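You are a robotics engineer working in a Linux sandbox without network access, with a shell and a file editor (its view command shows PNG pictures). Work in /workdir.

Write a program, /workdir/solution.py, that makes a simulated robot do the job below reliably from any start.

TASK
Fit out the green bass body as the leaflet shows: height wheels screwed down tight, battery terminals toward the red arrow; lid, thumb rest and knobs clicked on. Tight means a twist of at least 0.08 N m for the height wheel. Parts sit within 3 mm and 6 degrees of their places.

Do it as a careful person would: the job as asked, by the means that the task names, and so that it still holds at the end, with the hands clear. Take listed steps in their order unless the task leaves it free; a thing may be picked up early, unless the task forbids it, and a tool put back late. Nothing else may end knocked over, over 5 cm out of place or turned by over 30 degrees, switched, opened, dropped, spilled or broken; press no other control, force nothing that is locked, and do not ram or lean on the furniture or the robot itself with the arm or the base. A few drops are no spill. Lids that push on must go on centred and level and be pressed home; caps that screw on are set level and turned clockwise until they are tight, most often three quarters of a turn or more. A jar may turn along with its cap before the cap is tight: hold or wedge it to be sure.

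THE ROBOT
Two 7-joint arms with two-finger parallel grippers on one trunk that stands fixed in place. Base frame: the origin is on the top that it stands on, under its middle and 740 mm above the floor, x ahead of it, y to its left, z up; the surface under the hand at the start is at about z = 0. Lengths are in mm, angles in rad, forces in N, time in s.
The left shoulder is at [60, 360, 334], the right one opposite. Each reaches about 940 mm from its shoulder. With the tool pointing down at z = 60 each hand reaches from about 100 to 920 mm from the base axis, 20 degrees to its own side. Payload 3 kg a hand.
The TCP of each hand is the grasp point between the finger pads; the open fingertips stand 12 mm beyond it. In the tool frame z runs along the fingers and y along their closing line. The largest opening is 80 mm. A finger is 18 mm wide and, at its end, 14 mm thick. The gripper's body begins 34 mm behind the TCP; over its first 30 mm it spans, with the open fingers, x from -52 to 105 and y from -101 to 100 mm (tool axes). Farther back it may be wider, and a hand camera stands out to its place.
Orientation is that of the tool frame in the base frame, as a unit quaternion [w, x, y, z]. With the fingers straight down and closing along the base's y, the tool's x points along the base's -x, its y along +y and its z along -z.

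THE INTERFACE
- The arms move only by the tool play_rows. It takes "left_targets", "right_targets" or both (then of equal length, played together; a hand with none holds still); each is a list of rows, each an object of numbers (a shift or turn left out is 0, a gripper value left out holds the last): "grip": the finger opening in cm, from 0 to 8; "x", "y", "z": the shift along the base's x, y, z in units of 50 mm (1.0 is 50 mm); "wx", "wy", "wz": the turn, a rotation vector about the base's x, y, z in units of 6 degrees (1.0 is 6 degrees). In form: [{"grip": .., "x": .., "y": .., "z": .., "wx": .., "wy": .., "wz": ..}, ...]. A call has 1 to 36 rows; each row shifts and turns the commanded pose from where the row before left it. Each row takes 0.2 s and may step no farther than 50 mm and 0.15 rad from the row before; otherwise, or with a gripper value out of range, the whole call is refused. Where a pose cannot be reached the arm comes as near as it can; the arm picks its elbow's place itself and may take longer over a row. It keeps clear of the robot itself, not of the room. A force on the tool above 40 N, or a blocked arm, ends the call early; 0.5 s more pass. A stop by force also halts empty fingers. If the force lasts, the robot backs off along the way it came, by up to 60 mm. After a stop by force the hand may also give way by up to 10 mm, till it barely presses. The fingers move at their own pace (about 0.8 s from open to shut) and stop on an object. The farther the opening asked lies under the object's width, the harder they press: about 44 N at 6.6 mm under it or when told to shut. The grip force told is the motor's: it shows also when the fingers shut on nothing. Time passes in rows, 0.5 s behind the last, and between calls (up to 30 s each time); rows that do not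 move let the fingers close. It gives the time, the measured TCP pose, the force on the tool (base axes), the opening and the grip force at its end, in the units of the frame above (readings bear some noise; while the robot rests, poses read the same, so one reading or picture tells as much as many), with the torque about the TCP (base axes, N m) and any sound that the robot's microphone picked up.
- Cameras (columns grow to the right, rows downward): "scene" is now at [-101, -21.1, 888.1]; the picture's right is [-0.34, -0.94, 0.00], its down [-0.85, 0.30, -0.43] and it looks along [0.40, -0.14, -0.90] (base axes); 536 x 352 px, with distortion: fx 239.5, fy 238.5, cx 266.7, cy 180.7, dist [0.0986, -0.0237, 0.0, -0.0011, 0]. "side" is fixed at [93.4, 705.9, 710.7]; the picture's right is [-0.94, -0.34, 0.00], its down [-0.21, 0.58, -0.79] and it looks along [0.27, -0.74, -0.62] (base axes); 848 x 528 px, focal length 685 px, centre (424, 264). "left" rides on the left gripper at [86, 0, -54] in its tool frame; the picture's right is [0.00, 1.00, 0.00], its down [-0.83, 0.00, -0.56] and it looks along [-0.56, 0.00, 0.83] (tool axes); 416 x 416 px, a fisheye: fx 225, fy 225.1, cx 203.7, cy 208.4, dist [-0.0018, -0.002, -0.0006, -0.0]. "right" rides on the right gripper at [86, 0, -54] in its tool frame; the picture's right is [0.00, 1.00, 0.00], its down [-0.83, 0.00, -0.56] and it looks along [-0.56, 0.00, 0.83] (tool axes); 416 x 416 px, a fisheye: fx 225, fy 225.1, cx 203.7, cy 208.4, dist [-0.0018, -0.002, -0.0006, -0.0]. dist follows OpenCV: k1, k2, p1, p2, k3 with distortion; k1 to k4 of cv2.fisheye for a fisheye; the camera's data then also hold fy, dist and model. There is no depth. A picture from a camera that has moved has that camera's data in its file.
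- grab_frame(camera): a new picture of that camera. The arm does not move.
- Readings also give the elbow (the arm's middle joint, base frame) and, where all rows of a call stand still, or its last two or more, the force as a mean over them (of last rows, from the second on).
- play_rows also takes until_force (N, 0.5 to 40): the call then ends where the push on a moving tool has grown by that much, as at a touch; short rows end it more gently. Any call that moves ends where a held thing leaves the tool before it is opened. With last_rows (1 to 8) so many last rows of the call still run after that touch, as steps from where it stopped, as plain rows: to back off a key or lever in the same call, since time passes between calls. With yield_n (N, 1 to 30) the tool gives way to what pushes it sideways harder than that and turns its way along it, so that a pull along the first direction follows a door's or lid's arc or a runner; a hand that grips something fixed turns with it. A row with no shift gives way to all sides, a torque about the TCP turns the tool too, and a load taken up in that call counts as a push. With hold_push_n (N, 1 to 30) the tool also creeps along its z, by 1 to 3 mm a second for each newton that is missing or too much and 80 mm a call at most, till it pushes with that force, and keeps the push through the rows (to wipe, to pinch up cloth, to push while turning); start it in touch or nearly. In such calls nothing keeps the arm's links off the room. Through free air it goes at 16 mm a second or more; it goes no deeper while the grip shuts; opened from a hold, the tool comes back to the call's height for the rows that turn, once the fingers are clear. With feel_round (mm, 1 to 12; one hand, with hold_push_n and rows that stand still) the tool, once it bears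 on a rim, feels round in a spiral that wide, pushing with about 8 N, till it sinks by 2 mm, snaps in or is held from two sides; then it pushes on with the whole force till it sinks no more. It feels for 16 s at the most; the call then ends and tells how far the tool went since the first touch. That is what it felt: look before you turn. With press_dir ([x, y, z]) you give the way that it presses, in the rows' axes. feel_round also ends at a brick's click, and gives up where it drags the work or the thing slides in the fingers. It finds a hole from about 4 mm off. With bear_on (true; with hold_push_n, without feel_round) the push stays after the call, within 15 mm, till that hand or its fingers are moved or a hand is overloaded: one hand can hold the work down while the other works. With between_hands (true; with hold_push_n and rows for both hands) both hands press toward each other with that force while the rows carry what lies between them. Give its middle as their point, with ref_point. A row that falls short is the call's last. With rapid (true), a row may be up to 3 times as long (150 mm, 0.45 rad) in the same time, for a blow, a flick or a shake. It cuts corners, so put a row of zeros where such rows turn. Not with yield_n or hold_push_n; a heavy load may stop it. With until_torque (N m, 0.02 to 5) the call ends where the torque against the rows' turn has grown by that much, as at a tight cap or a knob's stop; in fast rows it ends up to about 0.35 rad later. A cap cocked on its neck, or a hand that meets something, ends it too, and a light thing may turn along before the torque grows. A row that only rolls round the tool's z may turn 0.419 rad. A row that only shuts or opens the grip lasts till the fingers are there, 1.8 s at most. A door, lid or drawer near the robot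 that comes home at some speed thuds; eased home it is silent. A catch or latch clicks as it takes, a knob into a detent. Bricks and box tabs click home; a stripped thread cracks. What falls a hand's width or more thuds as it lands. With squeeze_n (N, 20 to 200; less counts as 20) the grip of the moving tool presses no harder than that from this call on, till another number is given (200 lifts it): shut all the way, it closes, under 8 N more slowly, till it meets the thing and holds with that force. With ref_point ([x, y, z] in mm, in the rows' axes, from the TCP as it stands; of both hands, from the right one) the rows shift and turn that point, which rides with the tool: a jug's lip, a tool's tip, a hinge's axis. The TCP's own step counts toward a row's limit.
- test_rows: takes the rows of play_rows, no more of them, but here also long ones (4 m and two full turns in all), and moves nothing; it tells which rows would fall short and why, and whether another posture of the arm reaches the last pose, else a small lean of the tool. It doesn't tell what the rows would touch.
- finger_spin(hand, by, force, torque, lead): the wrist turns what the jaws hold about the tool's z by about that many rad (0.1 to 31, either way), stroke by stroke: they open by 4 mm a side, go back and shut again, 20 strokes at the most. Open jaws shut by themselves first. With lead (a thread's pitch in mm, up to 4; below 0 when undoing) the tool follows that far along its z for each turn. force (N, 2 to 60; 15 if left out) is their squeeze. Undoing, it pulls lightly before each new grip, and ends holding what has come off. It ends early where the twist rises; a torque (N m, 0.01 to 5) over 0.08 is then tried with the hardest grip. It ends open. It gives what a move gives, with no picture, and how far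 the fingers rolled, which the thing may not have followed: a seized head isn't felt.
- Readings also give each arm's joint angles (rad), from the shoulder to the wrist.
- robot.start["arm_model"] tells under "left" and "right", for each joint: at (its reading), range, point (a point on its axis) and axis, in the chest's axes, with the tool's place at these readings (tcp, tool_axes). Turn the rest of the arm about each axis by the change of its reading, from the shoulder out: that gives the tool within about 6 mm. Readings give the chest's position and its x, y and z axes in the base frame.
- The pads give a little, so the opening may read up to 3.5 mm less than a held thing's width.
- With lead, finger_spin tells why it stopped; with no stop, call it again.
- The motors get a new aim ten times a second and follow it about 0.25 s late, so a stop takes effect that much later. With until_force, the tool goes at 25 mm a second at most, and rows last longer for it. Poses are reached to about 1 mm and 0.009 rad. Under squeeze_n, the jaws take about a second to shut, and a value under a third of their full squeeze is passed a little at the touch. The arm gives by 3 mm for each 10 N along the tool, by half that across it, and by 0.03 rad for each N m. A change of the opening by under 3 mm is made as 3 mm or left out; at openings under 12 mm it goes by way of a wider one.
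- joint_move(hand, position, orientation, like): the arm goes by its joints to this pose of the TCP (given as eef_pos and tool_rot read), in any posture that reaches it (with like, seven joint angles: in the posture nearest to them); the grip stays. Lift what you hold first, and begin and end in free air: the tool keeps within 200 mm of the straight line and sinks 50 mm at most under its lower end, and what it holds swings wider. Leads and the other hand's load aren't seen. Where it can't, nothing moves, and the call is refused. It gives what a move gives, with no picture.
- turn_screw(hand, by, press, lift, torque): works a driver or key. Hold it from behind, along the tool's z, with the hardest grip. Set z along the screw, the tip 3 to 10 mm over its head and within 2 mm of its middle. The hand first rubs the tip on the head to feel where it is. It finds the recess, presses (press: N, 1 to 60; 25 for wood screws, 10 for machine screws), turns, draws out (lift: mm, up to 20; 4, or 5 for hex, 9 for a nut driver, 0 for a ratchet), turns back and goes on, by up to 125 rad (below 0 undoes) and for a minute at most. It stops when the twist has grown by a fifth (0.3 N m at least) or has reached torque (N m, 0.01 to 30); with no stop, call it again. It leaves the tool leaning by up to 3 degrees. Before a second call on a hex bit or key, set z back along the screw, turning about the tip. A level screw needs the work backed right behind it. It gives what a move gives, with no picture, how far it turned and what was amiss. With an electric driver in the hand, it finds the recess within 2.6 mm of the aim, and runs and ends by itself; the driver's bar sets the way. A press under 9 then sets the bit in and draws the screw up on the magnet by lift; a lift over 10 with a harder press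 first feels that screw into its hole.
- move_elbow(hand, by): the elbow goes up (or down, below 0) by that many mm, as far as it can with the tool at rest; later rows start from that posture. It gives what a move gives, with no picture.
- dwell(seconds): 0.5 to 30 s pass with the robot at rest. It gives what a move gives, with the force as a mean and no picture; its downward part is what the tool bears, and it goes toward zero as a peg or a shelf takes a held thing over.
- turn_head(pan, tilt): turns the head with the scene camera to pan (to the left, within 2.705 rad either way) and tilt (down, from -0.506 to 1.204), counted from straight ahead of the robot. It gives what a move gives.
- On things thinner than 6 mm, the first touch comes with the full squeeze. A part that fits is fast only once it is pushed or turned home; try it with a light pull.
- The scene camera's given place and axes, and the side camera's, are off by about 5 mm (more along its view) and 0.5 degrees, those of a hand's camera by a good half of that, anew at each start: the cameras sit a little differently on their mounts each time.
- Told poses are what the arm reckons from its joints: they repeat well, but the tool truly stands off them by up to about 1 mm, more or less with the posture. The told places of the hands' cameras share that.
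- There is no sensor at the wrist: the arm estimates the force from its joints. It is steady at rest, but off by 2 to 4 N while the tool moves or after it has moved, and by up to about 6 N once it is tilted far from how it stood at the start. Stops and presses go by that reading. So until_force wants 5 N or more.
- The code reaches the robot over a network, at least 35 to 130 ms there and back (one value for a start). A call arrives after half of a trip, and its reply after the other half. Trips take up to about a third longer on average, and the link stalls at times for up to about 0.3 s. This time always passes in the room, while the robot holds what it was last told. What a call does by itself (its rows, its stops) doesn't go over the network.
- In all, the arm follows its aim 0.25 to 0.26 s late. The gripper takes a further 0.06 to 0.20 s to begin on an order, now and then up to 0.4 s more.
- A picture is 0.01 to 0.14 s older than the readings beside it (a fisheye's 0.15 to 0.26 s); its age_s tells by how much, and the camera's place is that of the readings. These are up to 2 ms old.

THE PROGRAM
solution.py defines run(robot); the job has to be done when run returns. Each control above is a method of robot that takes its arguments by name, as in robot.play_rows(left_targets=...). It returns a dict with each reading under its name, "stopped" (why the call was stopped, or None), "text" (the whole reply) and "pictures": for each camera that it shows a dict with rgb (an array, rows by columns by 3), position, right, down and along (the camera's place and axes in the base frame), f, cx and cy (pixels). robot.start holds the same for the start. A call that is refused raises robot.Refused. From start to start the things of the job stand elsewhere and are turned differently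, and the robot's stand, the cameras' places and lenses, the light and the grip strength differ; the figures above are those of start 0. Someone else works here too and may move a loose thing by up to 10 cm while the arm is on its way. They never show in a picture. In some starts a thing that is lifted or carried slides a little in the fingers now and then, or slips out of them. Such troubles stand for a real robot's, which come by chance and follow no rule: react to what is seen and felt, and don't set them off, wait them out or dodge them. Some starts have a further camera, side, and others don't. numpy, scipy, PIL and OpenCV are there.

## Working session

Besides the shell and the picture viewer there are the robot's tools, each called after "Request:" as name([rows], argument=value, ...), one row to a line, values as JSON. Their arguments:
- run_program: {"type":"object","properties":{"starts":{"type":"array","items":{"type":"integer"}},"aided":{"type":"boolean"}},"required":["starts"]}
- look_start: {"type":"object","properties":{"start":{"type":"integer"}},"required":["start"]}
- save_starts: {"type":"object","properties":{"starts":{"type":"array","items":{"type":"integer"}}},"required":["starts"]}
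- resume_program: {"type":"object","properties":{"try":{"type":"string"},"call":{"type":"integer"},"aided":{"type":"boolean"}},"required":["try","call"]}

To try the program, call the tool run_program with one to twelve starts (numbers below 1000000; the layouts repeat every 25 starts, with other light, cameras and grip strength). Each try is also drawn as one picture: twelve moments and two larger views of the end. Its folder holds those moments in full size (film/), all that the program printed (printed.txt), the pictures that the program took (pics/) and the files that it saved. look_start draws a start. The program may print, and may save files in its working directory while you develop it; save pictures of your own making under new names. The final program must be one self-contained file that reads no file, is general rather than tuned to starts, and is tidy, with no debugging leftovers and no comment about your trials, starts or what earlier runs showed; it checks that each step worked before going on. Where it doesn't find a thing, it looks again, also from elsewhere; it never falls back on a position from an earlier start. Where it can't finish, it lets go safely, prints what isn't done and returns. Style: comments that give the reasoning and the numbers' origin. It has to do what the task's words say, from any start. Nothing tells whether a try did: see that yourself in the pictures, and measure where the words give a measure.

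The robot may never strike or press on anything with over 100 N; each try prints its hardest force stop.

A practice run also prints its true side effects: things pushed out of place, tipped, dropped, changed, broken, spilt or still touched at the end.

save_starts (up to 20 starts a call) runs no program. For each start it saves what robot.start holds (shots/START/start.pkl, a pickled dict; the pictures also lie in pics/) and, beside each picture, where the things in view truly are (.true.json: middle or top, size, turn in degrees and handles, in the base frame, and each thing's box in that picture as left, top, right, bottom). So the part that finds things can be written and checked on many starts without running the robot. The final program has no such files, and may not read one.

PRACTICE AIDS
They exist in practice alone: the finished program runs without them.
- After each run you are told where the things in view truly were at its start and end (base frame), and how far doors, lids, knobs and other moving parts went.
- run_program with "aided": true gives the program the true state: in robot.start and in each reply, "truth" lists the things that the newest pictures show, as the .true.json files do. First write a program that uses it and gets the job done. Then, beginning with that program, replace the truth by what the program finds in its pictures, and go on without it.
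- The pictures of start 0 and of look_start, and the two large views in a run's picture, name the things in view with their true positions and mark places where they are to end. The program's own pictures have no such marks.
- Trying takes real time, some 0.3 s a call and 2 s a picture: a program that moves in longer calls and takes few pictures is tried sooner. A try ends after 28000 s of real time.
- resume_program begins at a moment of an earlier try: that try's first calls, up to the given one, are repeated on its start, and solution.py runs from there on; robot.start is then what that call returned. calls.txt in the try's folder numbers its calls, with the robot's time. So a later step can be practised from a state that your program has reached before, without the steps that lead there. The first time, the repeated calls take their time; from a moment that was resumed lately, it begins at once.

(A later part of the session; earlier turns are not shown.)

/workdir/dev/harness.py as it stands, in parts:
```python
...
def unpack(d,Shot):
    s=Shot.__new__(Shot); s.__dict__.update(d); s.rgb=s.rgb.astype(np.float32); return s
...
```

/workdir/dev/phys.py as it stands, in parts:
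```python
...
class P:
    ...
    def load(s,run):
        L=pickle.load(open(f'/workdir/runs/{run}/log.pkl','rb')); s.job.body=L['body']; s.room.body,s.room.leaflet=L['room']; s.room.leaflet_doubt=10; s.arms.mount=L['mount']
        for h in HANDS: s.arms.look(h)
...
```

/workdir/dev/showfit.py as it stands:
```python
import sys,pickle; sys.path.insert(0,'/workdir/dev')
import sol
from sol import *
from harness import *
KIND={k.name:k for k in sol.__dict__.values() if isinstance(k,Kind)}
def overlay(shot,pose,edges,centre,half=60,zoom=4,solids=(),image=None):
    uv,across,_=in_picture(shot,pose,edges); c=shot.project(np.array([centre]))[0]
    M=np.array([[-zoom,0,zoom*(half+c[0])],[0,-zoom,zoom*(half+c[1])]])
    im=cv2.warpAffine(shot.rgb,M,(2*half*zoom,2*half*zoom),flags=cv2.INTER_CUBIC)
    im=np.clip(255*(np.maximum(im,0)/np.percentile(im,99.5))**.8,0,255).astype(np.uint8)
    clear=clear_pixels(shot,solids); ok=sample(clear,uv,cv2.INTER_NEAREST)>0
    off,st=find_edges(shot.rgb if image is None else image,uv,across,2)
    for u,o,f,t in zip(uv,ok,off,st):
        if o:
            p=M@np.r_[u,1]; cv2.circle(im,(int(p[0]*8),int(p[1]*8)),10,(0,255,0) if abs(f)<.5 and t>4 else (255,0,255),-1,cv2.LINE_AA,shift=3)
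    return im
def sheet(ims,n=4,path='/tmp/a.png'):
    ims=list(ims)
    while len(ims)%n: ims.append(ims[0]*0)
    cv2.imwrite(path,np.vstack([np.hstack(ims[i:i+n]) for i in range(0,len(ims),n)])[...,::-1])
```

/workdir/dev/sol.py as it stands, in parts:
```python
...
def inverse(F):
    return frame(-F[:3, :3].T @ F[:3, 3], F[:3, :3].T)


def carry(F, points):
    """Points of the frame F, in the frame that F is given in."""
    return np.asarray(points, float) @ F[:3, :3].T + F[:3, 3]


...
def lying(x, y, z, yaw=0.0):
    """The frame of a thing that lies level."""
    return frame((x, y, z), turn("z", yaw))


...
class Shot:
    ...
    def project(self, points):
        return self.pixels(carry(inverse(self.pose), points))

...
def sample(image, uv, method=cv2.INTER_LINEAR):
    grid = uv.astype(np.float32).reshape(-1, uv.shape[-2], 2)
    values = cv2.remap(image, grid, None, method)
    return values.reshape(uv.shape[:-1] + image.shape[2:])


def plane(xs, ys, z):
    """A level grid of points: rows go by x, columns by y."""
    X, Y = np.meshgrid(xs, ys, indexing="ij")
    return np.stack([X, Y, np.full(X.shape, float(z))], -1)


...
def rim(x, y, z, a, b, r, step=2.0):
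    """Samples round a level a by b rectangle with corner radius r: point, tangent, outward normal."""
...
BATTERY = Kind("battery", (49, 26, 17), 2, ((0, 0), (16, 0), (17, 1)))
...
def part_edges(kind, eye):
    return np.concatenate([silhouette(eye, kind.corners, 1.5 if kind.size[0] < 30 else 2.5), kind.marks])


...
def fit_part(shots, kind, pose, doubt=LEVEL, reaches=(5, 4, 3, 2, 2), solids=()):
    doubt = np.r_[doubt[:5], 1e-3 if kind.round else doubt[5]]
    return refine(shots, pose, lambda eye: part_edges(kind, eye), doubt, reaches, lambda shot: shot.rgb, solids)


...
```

```bash
cd /workdir; grep -A8 "^BATTERY" runs/009_start3/printed.txt | cut -c1-100; cat > /tmp/t.py <<'E'
import sys; sys.path.insert(0,'/workdir/dev')
from showfit import *
L=pickle.load(open('/workdir/runs/009_start3/log.pkl','rb'))
ims=[]
for tag,d,kind,pose in L['log']:
    if kind=='battery':
        s=unpack(d,Shot); s.screens=[]; k=KIND[kind]
        ims.append(overlay(s,pose,part_edges(k,carry(inverse(pose),s.eye)),carry(pose,[0,0,10]),68,3))
import glob
for f in sorted(glob.glob('/workdir/runs/009_*/log.pkl')):
    for tag,d,kind,pose in pickle.load(open(f,'rb'))['log']:
        if kind=='battery' and tag=='close':
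            s=unpack(d,Shot); k=KIND[kind]
            ims.append(overlay(s,pose,part_edges(k,carry(inverse(pose),s.eye))[::3],carry(pose,[0,0,10]),68,3))
sheet(ims[:12],4)
E
python3 /tmp/t.py
```

```text
BATTERY right [ 410. -480.]
  fit battery [ 0.07  0.26 -0.01] -0.82 0.49
  fit battery [-0.45  0.49 -0.14] -0.62 0.48
  fit battery [-0.47  0.32 -0.13] -0.79 0.52
  grip 24.9 37.5 [-1.9, 1.9, 0.8]
  held closed [ 0.02 -0.51  0.08] -0.57 0.39 w 24.9
  held lifted [ 0.11 -0.54  0.08] -1.17 0.44 w 24.9
  body [0.8  0.49 0.48] 0.8 tool yaw 90
  held hover [0.28 0.07 0.02] -0.19 0.23 w 24.9
```

View /tmp/a.png

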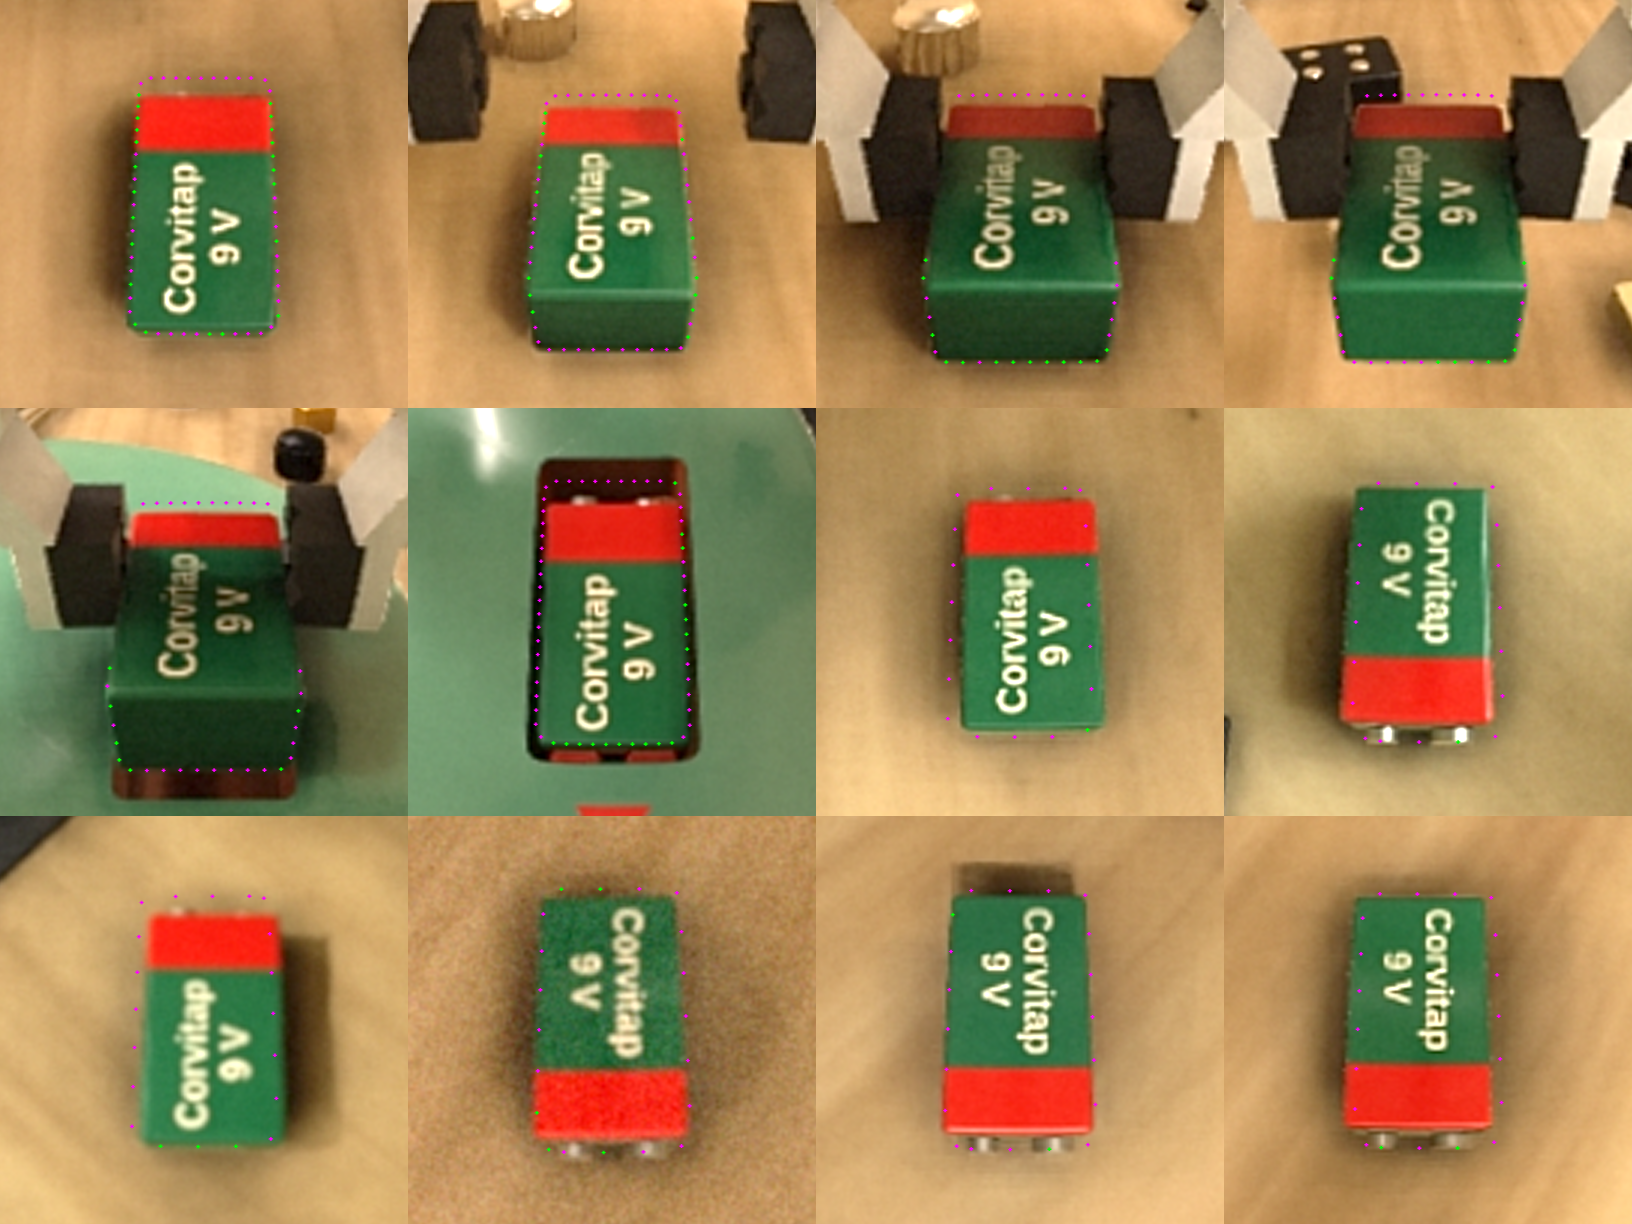

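```bash
cd /workdir; cat > /tmp/t.py <<'E'
import sys; sys.path.insert(0,'/workdir/dev')
from showfit import *
import glob,collections
acc=collections.defaultdict(list)
for f in sorted(glob.glob('/workdir/runs/009_*/log.pkl')):
    if 'start3/' in f: continue
    for tag,d,kind,pose in pickle.load(open(f,'rb'))['log']:
        if tag=='close':
            s=unpack(d,Shot); k=KIND[kind]
            p,q=fit_part([s],k,pose)
            if carry(inverse(p),s.eye)[0]>0 and k is not BATTERY and not k.round: p=p@lying(0,0,0,180)
            z={'lid':3}.get(kind,k.height)
            g=plane(np.arange(-60,60,.125) if k.size[0]>30 else np.arange(-15,15,.0625),np.arange(-22,22,.125) if k.size[0]>30 else np.arange(-15,15,.0625),z)
            im=sample(s.rgb,s.project(carry(p,g)),cv2.INTER_CUBIC)
            acc[kind].append((im/np.median(im[:10].reshape(-1,3),0)*[150,120,85],q))
big=[];small=[]
for kind,v in acc.items():
    k=KIND[kind]; print(kind,len(v),np.round([q for _,q in v],2))
    im=np.clip(np.mean([a for a,q in v],0),0,255); im=(255*(im/255)**.7).astype(np.uint8); im=np.ascontiguousarray(im.transpose(1,0,2))
    sc=8 if k.size[0]>30 else 16; c=np.array(im.shape[1::-1])/2
    for x in range(-60,61,5):
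        cv2.line(im,(int(c[0]+x*sc),0),(int(c[0]+x*sc),8 if x%10 else 16),(0,255,255)); cv2.line(im,(0,int(c[1]+x*sc)),(8 if x%10 else 16,int(c[1]+x*sc)),(0,255,255))
    for p in np.vstack([rim(0,0,0,*k.size[:2],k.radius,3)[:,0],k.marks[::2,0]]): cv2.circle(im,(int((c[0]+p[0]*sc)*8),int((c[1]+p[1]*sc)*8)),10,(255,0,255),-1,cv2.LINE_AA,3)
    (big if k.size[0]>30 else small).append(im)
while len(big)%2: big.append(big[0]*0)
B=np.vstack([np.hstack(big[i:i+2]) for i in range(0,len(big),2)]); S=np.hstack(small+[small[0]*0])
cv2.imwrite('/tmp/a.png',np.vstack([B,S])[...,::-1])
E
python3 /tmp/t.py
```

```text
pad 11 [0.62 0.63 0.88 0.86 0.57 0.84 0.86 0.87 0.67 0.86 0.85]
battery 6 [0.58 0.66 0.53 0.48 0.73 0.7 ]
pickup 12 [0.82 0.84 0.84 0.86 0.84 0.8  0.84 0.84 0.82 0.87 0.89 0.91]
saddle 19 [0.63 0.59 0.64 0.59 0.7  0.51 0.55 0.49 0.5  0.63 0.43 0.66 0.57 0.65 0.62 0.54 0.54 0.69 0.58]
bridge 8 [0.66 0.82 0.69 0.72 0.85 0.71 0.71 0.7 ]
tailpiece 6 [0.71 0.73 0.77 0.58 0.48 0.76]
thumb rest 5 [0.65 0.74 0.58 0.74 0.63]
height wheel 6 [0.74 0.63 0.77 0.76 0.72 0.75]
lid 6 [0.88 0.85 0.86 0.83 0.89 0.88]
black knob 7 [0.37 0.34 0.31 0.35 0.32 0.29 0.33]
```

View /tmp/a.png

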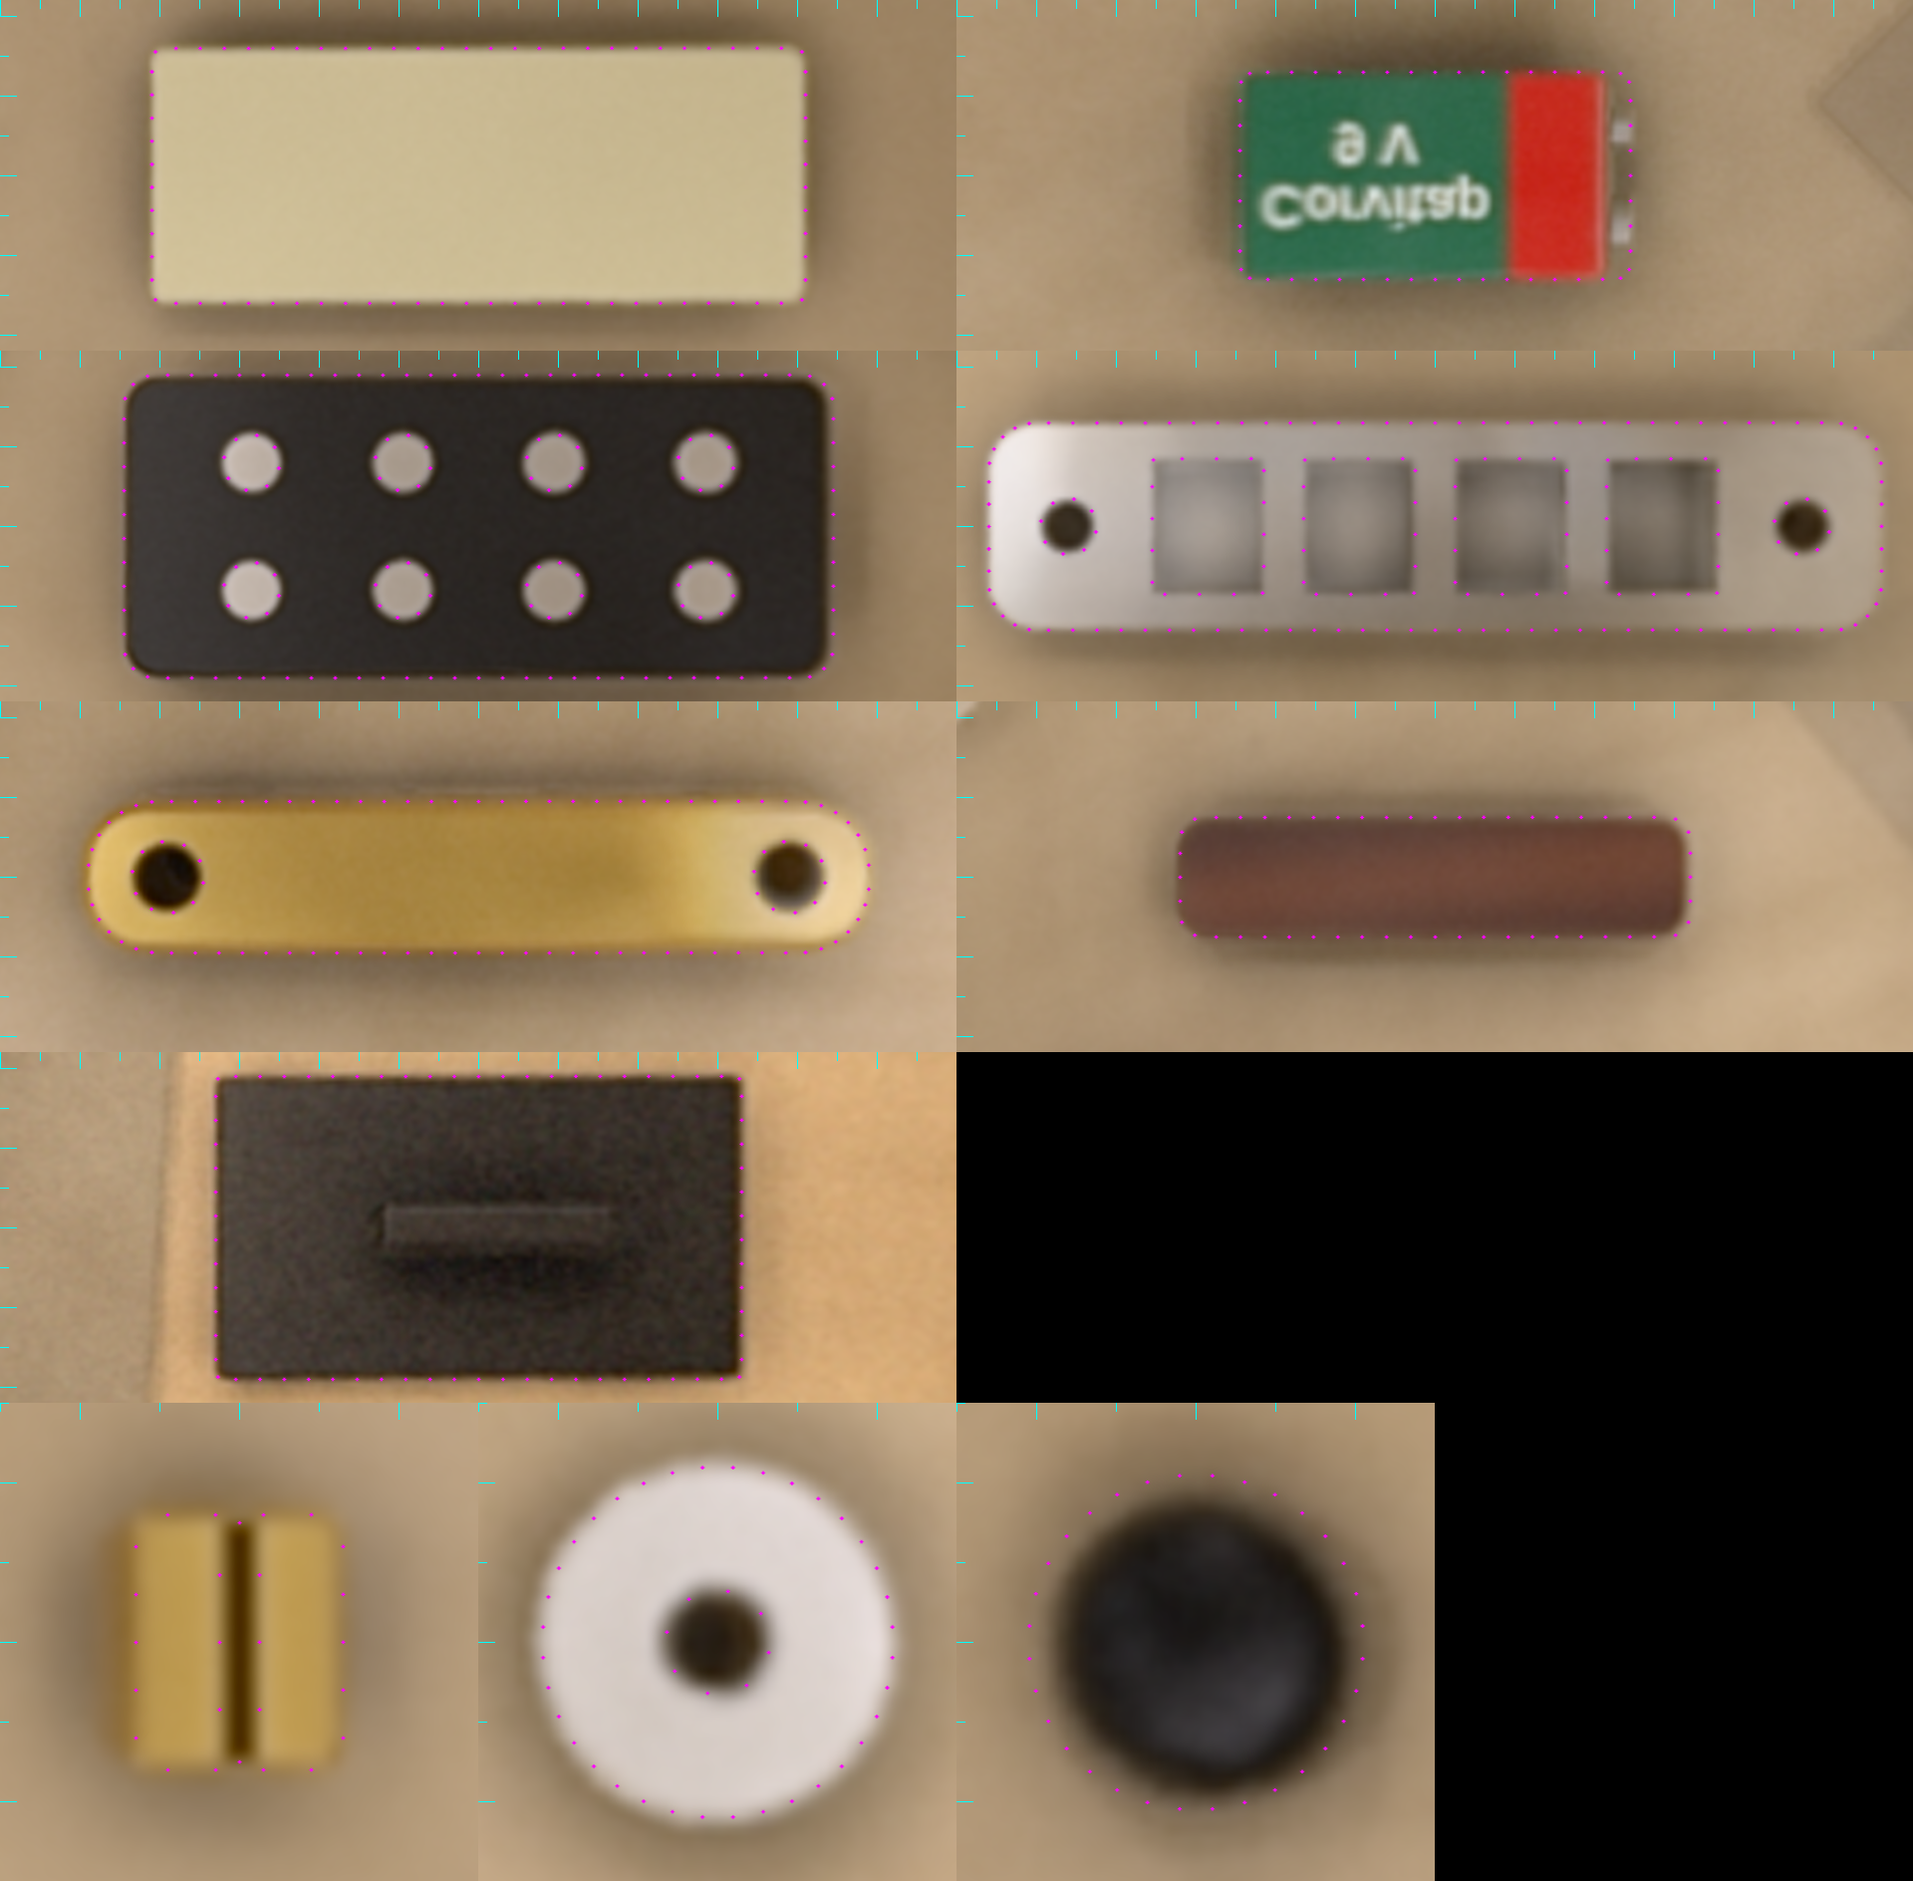

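```bash
cd /workdir; ls; ls dev dev/src; wc -l dev/src/*.py dev/*.py; cat dev/build.sh; cat dev/src/00_head.py dev/src/10_base.py dev/src/15_parts.py
```

```text
dev
pics
runs
shots
solution.py
start0
dev:
__pycache__
bodyfit.npy
bodyfit.py
build.sh
edge.py
geo.py
harness.py
kin.py
mot.py
offline.py
phys.py
rough.py
showfit.py
showsurvey.py
sol.py
src

dev/src:
00_head.py
10_base.py
15_parts.py
20_room.py
30_fit.py
40_move.py
50_job.py
     6 dev/src/00_head.py
   230 dev/src/10_base.py
    93 dev/src/15_parts.py
   130 dev/src/20_room.py
   170 dev/src/30_fit.py
   258 dev/src/40_move.py
    92 dev/src/50_job.py
    96 dev/bodyfit.py
    36 dev/edge.py
    50 dev/geo.py
    43 dev/harness.py
    56 dev/kin.py
    49 dev/mot.py
    13 dev/offline.py
   154 dev/phys.py
    22 dev/rough.py
    20 dev/showfit.py
    10 dev/showsurvey.py
   979 dev/sol.py
  2507 total
#!/bin/bash
cd /workdir/dev; cat src/*.py > sol.py
import time

import cv2
import numpy as np
from scipy.sparse.csgraph import dijkstra
from scipy.spatial.transform import Rotation

HANDS = ("left", "right")
OTHER = {"left": "right", "right": "left"}
UP = np.array([0.0, 0.0, 1.0])


class Trouble(Exception):
    """A step did not work out; the text says which and how."""


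# ---------------------------------------------------------------- frames

def dot(a, b):
    return (a * b).sum(-1)


def length(a):
    return np.sqrt(dot(a, a))


def unit(a):
    return a / np.maximum(length(a), 1e-9)[..., None]


def wrap(degrees, period=360.0):
    return (degrees + period / 2) % period - period / 2


def frame(place=(0, 0, 0), axes=None):
    F = np.eye(4)
    F[:3, 3] = place
    if axes is not None:
        F[:3, :3] = axes
    return F


def inverse(F):
    return frame(-F[:3, :3].T @ F[:3, 3], F[:3, :3].T)


def carry(F, points):
    """Points of the frame F, in the frame that F is given in."""
    return np.asarray(points, float) @ F[:3, :3].T + F[:3, 3]


def turn(axis, degrees):
    return Rotation.from_euler(axis, degrees, degrees=True).as_matrix()


def lying(x, y, z, yaw=0.0):
    """The frame of a thing that lies level."""
    return frame((x, y, z), turn("z", yaw))


def yaw_of(F):
    """The heading of a level thing, or of a tool that points down."""
    return np.degrees(np.arctan2(-F[0, 1], F[1, 1]))


def tool_at(place, yaw, lean=0.0, roll=0.0):
    """A tool pose. The fingers point down and the camera looks toward yaw. lean swings the
    fingertips that way, about the closing line, which raises the camera; roll tips that line."""
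    return frame(place, turn("z", yaw) @ turn("y", -lean) @ turn("x", roll) @ np.diag([-1.0, 1, -1]))


def shifted(F, by):
    return frame(F[:3, 3] + by, F[:3, :3])


def nudged(F, step):
    """F after a shift (mm) and a turn (rad) in its own axes."""
    return F @ frame(step[:3], Rotation.from_rotvec(step[3:]).as_matrix())


# ---------------------------------------------------------------- cameras

# A hand's camera in its tool frame (columns: right, down, along), as the robot's data give it.
MOUNT = frame((86.2, 0, -54.1), np.array([[0, -0.8266, -0.5628], [1, 0, 0], [0, -0.5628, 0.8266]]))


class Shot:
    """A picture with its lens and with the pose that the robot tells for the camera."""

    def __init__(self, picture, hand=None, opening=80.0):
        self.hand, self.opening, self.screens = hand, opening, []
        self.rgb = np.asarray(picture["rgb"], np.float32)
        self.focal = np.array([picture["f"], picture.get("fy", picture["f"])])
        self.centre = np.array([picture["cx"], picture["cy"]])
        self.dist = np.r_[picture.get("dist", []), np.zeros(5)]
        self.fisheye = picture.get("model") == "fisheye"
        u, _, vt = np.linalg.svd(np.array([picture[k] for k in ("right", "down", "along")], float).T)
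        self.pose = frame(picture["position"], u @ vt)
        self.tool = self.pose @ inverse(MOUNT)

    def pixels(self, seen):
        """Where points given in the camera's axes show in the picture."""
        x, y, z = np.moveaxis(seen, -1, 0)
        k = self.dist
        if self.fisheye:
            r = np.hypot(x, y) + 1e-9
            t = np.arctan2(r, z)
            s = t * t
            gain = t * (1 + s * (k[0] + s * (k[1] + s * (k[2] + s * k[3])))) / r
            a, b = x * gain, y * gain
        else:
            a, b = x / np.maximum(z, 1), y / np.maximum(z, 1)
            s = np.minimum(a * a + b * b, 3)
            gain = 1 + s * (k[0] + s * (k[1] + s * k[4]))
            a, b = (a * gain + 2 * k[2] * a * b + k[3] * (s + 2 * a * a),
                    b * gain + 2 * k[3] * a * b + k[2] * (s + 2 * b * b))
        return np.stack([a, b], -1) * self.focal + self.centre

    def project(self, points):
        return self.pixels(carry(inverse(self.pose), points))

    def colours(self, points):
        return sample(self.rgb, self.project(points))

    @property
    def eye(self):
        return self.pose[:3, 3]


def sample(image, uv, method=cv2.INTER_LINEAR):
    grid = uv.astype(np.float32).reshape(-1, uv.shape[-2], 2)
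    values = cv2.remap(image, grid, None, method)
    return values.reshape(uv.shape[:-1] + image.shape[2:])


def plane(xs, ys, z):
    """A level grid of points: rows go by x, columns by y."""
    X, Y = np.meshgrid(xs, ys, indexing="ij")
    return np.stack([X, Y, np.full(X.shape, float(z))], -1)


def in_view(seen, opening=80.0):
    """Whether points in a hand camera's axes lie in its picture, clear of the fingers."""
    r = np.hypot(seen[..., 0], seen[..., 1]) + 1e-9
    angle = np.arctan2(r, seen[..., 2])
    across, along = seen[..., 0] / r * angle, seen[..., 1] / r * angle
    # The frame ends 0.9 rad off the axis and the lens at 1.05; the fingertips stand 0.24 rad
    # below the axis and the gripper's body 0.55, each here with a margin for the mount's play.
    between = np.abs(across) < (opening / 2 - 8) / 115
    return ((angle < 1.0) & (np.abs(across) < 0.87) & (along > -0.89)
            & (along < np.where(between, 0.5, 0.2)))


# ---------------------------------------------------------------- the arms' kinematics

# Link lengths and joint ranges as robot.start["arm_model"] gives them. The left arm counts its
# four rolling joints the other way round.
SHOULDER = {"left": np.array([60.0, 360, 334]), "right": np.array([60.0, -360, 334])}
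MIRROR = {"left": np.array([-1.0, 1, -1, 1, -1, 1, -1]), "right": np.ones(7)}
JOINT_MIN = np.array([-2.862, -1.728, -2.862, 0.105, -2.862, -0.576, -3.648])
JOINT_MAX = np.array([2.862, 1.728, 2.862, 3.037, 2.862, 3.124, 2.077])
UPPER_ARM, FOREARM, ELBOW_SET, WRIST_SET, WRIST_TO_TCP = 316.0, 384.0, 82.5, 88.0, 207.0


def spin(v, axis, angle):
    c, s = np.cos(angle)[..., None], np.sin(angle)[..., None]
    return v * c + np.cross(axis, v) * s + axis * dot(axis, v)[..., None] * (1 - c)


def angle_about(a, b, axis):
    return np.arctan2(dot(np.cross(a, b), axis), dot(a, b))


def arm_shape(hand, joints):
    """For rows of joint angles: the tool frames, and the centres of the spheres of ARM_RADII."""
    q = (np.atleast_2d(joints) * MIRROR[hand]).T
    axis2 = np.stack([-np.sin(q[0]), np.cos(q[0]), 0 * q[0]], -1)
    upper = spin(UP + 0 * axis2, axis2, q[1])
    axis4 = spin(axis2, upper, q[2])
    fore = spin(upper, axis4, q[3])
    axis6 = spin(axis4, fore, q[4])
    z = spin(fore, axis6, q[5])
    out = np.cross(z, axis6)
    x = spin(-out, z, q[6])
    shoulder = SHOULDER[hand]
    elbow = shoulder + UPPER_ARM * upper + ELBOW_SET * np.cross(axis4, upper)
    wrist = elbow - ELBOW_SET * np.cross(axis4, fore) + FOREARM * fore
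    flange = wrist + WRIST_SET * out
    tools = np.tile(np.eye(4), (len(z), 1, 1))
    tools[:, :3] = np.stack([x, np.cross(z, x), z, flange + WRIST_TO_TCP * z], -1)
    spheres = [shoulder + 70 * axis2, shoulder - 70 * axis2,
               shoulder + 100 * upper, shoulder + 180 * upper, shoulder + 260 * upper,
               elbow + 55 * axis4, elbow - 55 * axis4, wrist - 320 * fore, wrist - 250 * fore,
               wrist - 180 * fore + 30 * axis6, wrist - 120 * fore + 70 * axis6,
               wrist - 60 * fore + 78 * axis6, wrist + 78 * axis6, wrist + 25 * axis6,
               wrist, flange - 45 * z, flange]
    return tools, np.stack(spheres, 1)


# Spheres that cover the links from the shoulder to the wrist, sized from pictures of the arms.
ARM_RADII = np.array([60, 60, 58, 58, 58, 58, 58, 56, 56, 50, 40, 42, 52, 52, 48, 47, 47.0])
LOWER_ARM = slice(9, None)


def postures(hand, tool, count=120):
    """All joint angles that give this tool pose, for `count` readings of the last joint."""
    x, z = tool[:3, 0], tool[:3, 2]
    q7 = np.linspace(-np.pi, np.pi, count, endpoint=False)
    out = spin(np.tile(-x, (count, 1)), z, -q7)
    axis6 = np.cross(out, z)
    reach = tool[:3, 3] - WRIST_TO_TCP * z - WRIST_SET * out - SHOULDER[hand]
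    span, reach = length(reach), unit(reach)
    a, b = np.hypot(UPPER_ARM, ELBOW_SET), np.hypot(FOREARM, ELBOW_SET)
    kink_a, kink_b = np.arctan(ELBOW_SET / UPPER_ARM), np.arctan(ELBOW_SET / FOREARM)
    found = []
    with np.errstate(invalid="ignore", divide="ignore"):
        # The triangle of shoulder, elbow and wrist gives the elbow's bend and the angle between
        # the forearm and the line of reach. The forearm also stands square to the sixth axis.
        q4 = np.pi - np.arccos((a * a + b * b - span ** 2) / (2 * a * b)) + kink_a + kink_b
        cone = np.arccos((b * b + span ** 2 - a * a) / (2 * b * span)) + kink_b
        side = np.cross(axis6, reach)
        swing = np.arccos(np.cos(cone) / length(side))
        side = unit(side)
        for way in (1, -1):
            fore = spin(np.cross(side, axis6), axis6, way * swing)
            axis4 = unit(np.cross(reach, fore))
            upper = spin(fore, axis4, -q4)
            for over in (1, -1):
                q1 = np.arctan2(over * upper[:, 1], over * upper[:, 0])
                axis2 = np.stack([-np.sin(q1), np.cos(q1), 0 * q1], -1)
                found.append(np.stack([q1, over * np.arccos(np.clip(upper[:, 2], -1, 1)),
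                                       angle_about(axis2, axis4, upper), q4, angle_about(axis4, axis6, fore),
                                       angle_about(fore, z, axis6), q7], -1))
        q = np.concatenate(found) * MIRROR[hand]
        q[:, 6] -= 2 * np.pi * (q[:, 6] > JOINT_MAX[6])
        return q[((q > JOINT_MIN + 0.04) & (q < JOINT_MAX - 0.04)).all(1)]


# ---------------------------------------------------------------- the parts and their seats

def rim(x, y, z, a, b, r, step=2.0):
    """Samples round a level a by b rectangle with corner radius r: point, tangent, outward normal."""
    half, samples = np.array([a / 2 - r, b / 2 - r, 0]), []
    for quarter, corner in enumerate(((1, 1, 0), (-1, 1, 0), (-1, -1, 0), (1, -1, 0))):
        count = int(round(2.4 * r / step))
        for part in (np.arange(count) + 0.5) / max(count, 1):
            normal = turn("z", 90 * (quarter + part))[:, 0]
            samples.append((half * corner + r * normal, np.cross(UP, normal), normal))
        normal, side = turn("z", 90 * (quarter + 1))[:, 0], 2 * half[quarter % 2]
        count = int(round(side / step))
        for part in (np.arange(count) + 0.5) / max(count, 1) - 0.5:
            tangent = np.cross(UP, normal)
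            samples.append((normal * [a / 2, b / 2, 0] + part * side * tangent, tangent, normal))
    samples = np.array(samples)
    samples[:, 0] += (x, y, z)
    return samples


def solid(a, b, r, levels, x=0.0, y=0.0):
    """The corners of a convex solid: a rounded rectangle, drawn in by `inset` at each height."""
    steps = np.radians(np.linspace(0, 90, 7 if r > 2.5 else 3))
    corners = []
    for z, inset in levels:
        radius = max(r - inset, 0.05)
        for sx, sy in ((1, 1), (-1, 1), (-1, -1), (1, -1)):
            corners += [(x + sx * (a / 2 - inset - radius + radius * np.cos(t)),
                         y + sy * (b / 2 - inset - radius + radius * np.sin(t)), z) for t in steps]
    return np.array(corners)


class Kind:
    """A sort of part. Its frame lies under its middle, with y along the line that the jaws close on."""

    def __init__(self, name, size, radius, levels, marks=()):
        self.name, self.size, self.radius = name, np.array(size, float), radius
        self.height = self.size[2]
        self.round = 2 * radius >= size[0]
        self.corners = solid(size[0], size[1], radius, levels)
        self.marks = np.concatenate([np.zeros((0, 3, 3))] + [rim(*mark) for mark in marks])


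POCKETS = (-28.5, -9.5, 9.5, 28.5)
PAD = Kind("pad", (82, 32, 11), 1.5, ((0, 0), (10.5, 0), (11, 0.5)))
PICKUP = Kind("pickup", (89, 38, 20), 4, ((0, 0), (19, 0), (19.5, 0.5)),
              [(x, y, 20, 7, 7, 3.5) for x in POCKETS for y in (-8, 8)])
WHEEL = Kind("height wheel", (22, 22, 8), 11, ((0, 0), (7.5, 0), (8, 0.5)), [(0, 0, 8, 6.5, 6.5, 3.25)])
BRIDGE = Kind("bridge", (112, 26, 11), 6, ((0, 0), (10.5, 0), (11, 0.5)),
              [(x, 0, 11, 7, 7, 3.5) for x in (-46, 46)] + [(x, 0, 11, 14, 17, 0.5) for x in POCKETS])
SADDLE = Kind("saddle", (13, 16, 15), 0.5, ((0, 0), (14.5, 0), (15, 0.5)), [(0, 0, 15, 2.5, 15, 0.1)])
THUMB_REST = Kind("thumb rest", (64, 15, 15), 3, ((0, 0), (12, 0), (14, 1), (15, 3)))
TAILPIECE = Kind("tailpiece", (98, 19, 14), 9, ((0, 0), (13, 0), (14, 1)), [(x, 0, 14, 9, 9, 4.5) for x in (-39, 39)])
BATTERY = Kind("battery", (49, 26, 17), 2, ((0, 0), (16, 0), (17, 1)))
LID = Kind("lid", (66, 38, 14), 1, ((0, 0), (3, 0)))
BLACK_KNOB = Kind("black knob", (21, 21, 18), 10.5, ((0, 0), (14, 0), (16.5, 2), (18, 6)))
CHROME_KNOB = Kind("chrome knob", (21, 21, 18), 10.5, ((0, 0), (14, 0), (16.5, 2), (18, 6)))


class Thing:
    """One part and where it is; while it is held, `in_hand` is its frame in the tool's."""

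    def __init__(self, kind, pose):
        self.kind, self.pose, self.in_hand = kind, pose, None

    @property
    def place(self):
        return self.pose[:3, 3]

    def gap(self, points):
        a, b, height = self.kind.size
        p, r = carry(inverse(self.pose), points), self.kind.radius
        beside = box_gap(p * [1, 1, 0], (r - a / 2, r - b / 2, -99), (a / 2 - r, b / 2 - r, 99)) - r
        above = np.abs(p[..., 2] - height / 2) - height / 2
        return np.hypot(np.maximum(beside, 0), np.maximum(above, 0)) + np.minimum(np.maximum(beside, above), 0)

    def spheres(self):
        a, b, _ = self.kind.size
        floor = [(x, y, 3) for x in np.linspace(3 - a / 2, a / 2 - 3, int(a / 12) + 2) for y in (3 - b / 2, b / 2 - 3)]
        return np.c_[carry(self.in_hand, floor), np.full(len(floor), 3.0)]


# The bass body's top, measured with the hand cameras. Cavities: x, y and size; pins: x, y,
# diameter and height.
BODY_TOP = 45.0
CAVITIES = ((0, 51, 90.0, 39.1), (0, -51, 90.0, 39.1), (104.1, 104, 28.2, 56.5))
NECK_POCKET = (0, -146.1, 60.6, 70.3)
POSTS = ((46, 121.1, 6, 22), (-46, 121.1, 6, 22))
STUDS = ((39, 177.3, 7.5, 15), (-39, 177.3, 7.5, 15))
THUMB_PINS = ((78, 19, 4.3, 8), (78, -21, 4.3, 8))
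SHAFTS = ((-98.2, 157.1, 5.8, 12.7), (-120.1, 113.9, 5.8, 12.7), (-116.2, 67.1, 5.8, 12.7), (-95.1, 24, 5.8, 12.7))
```

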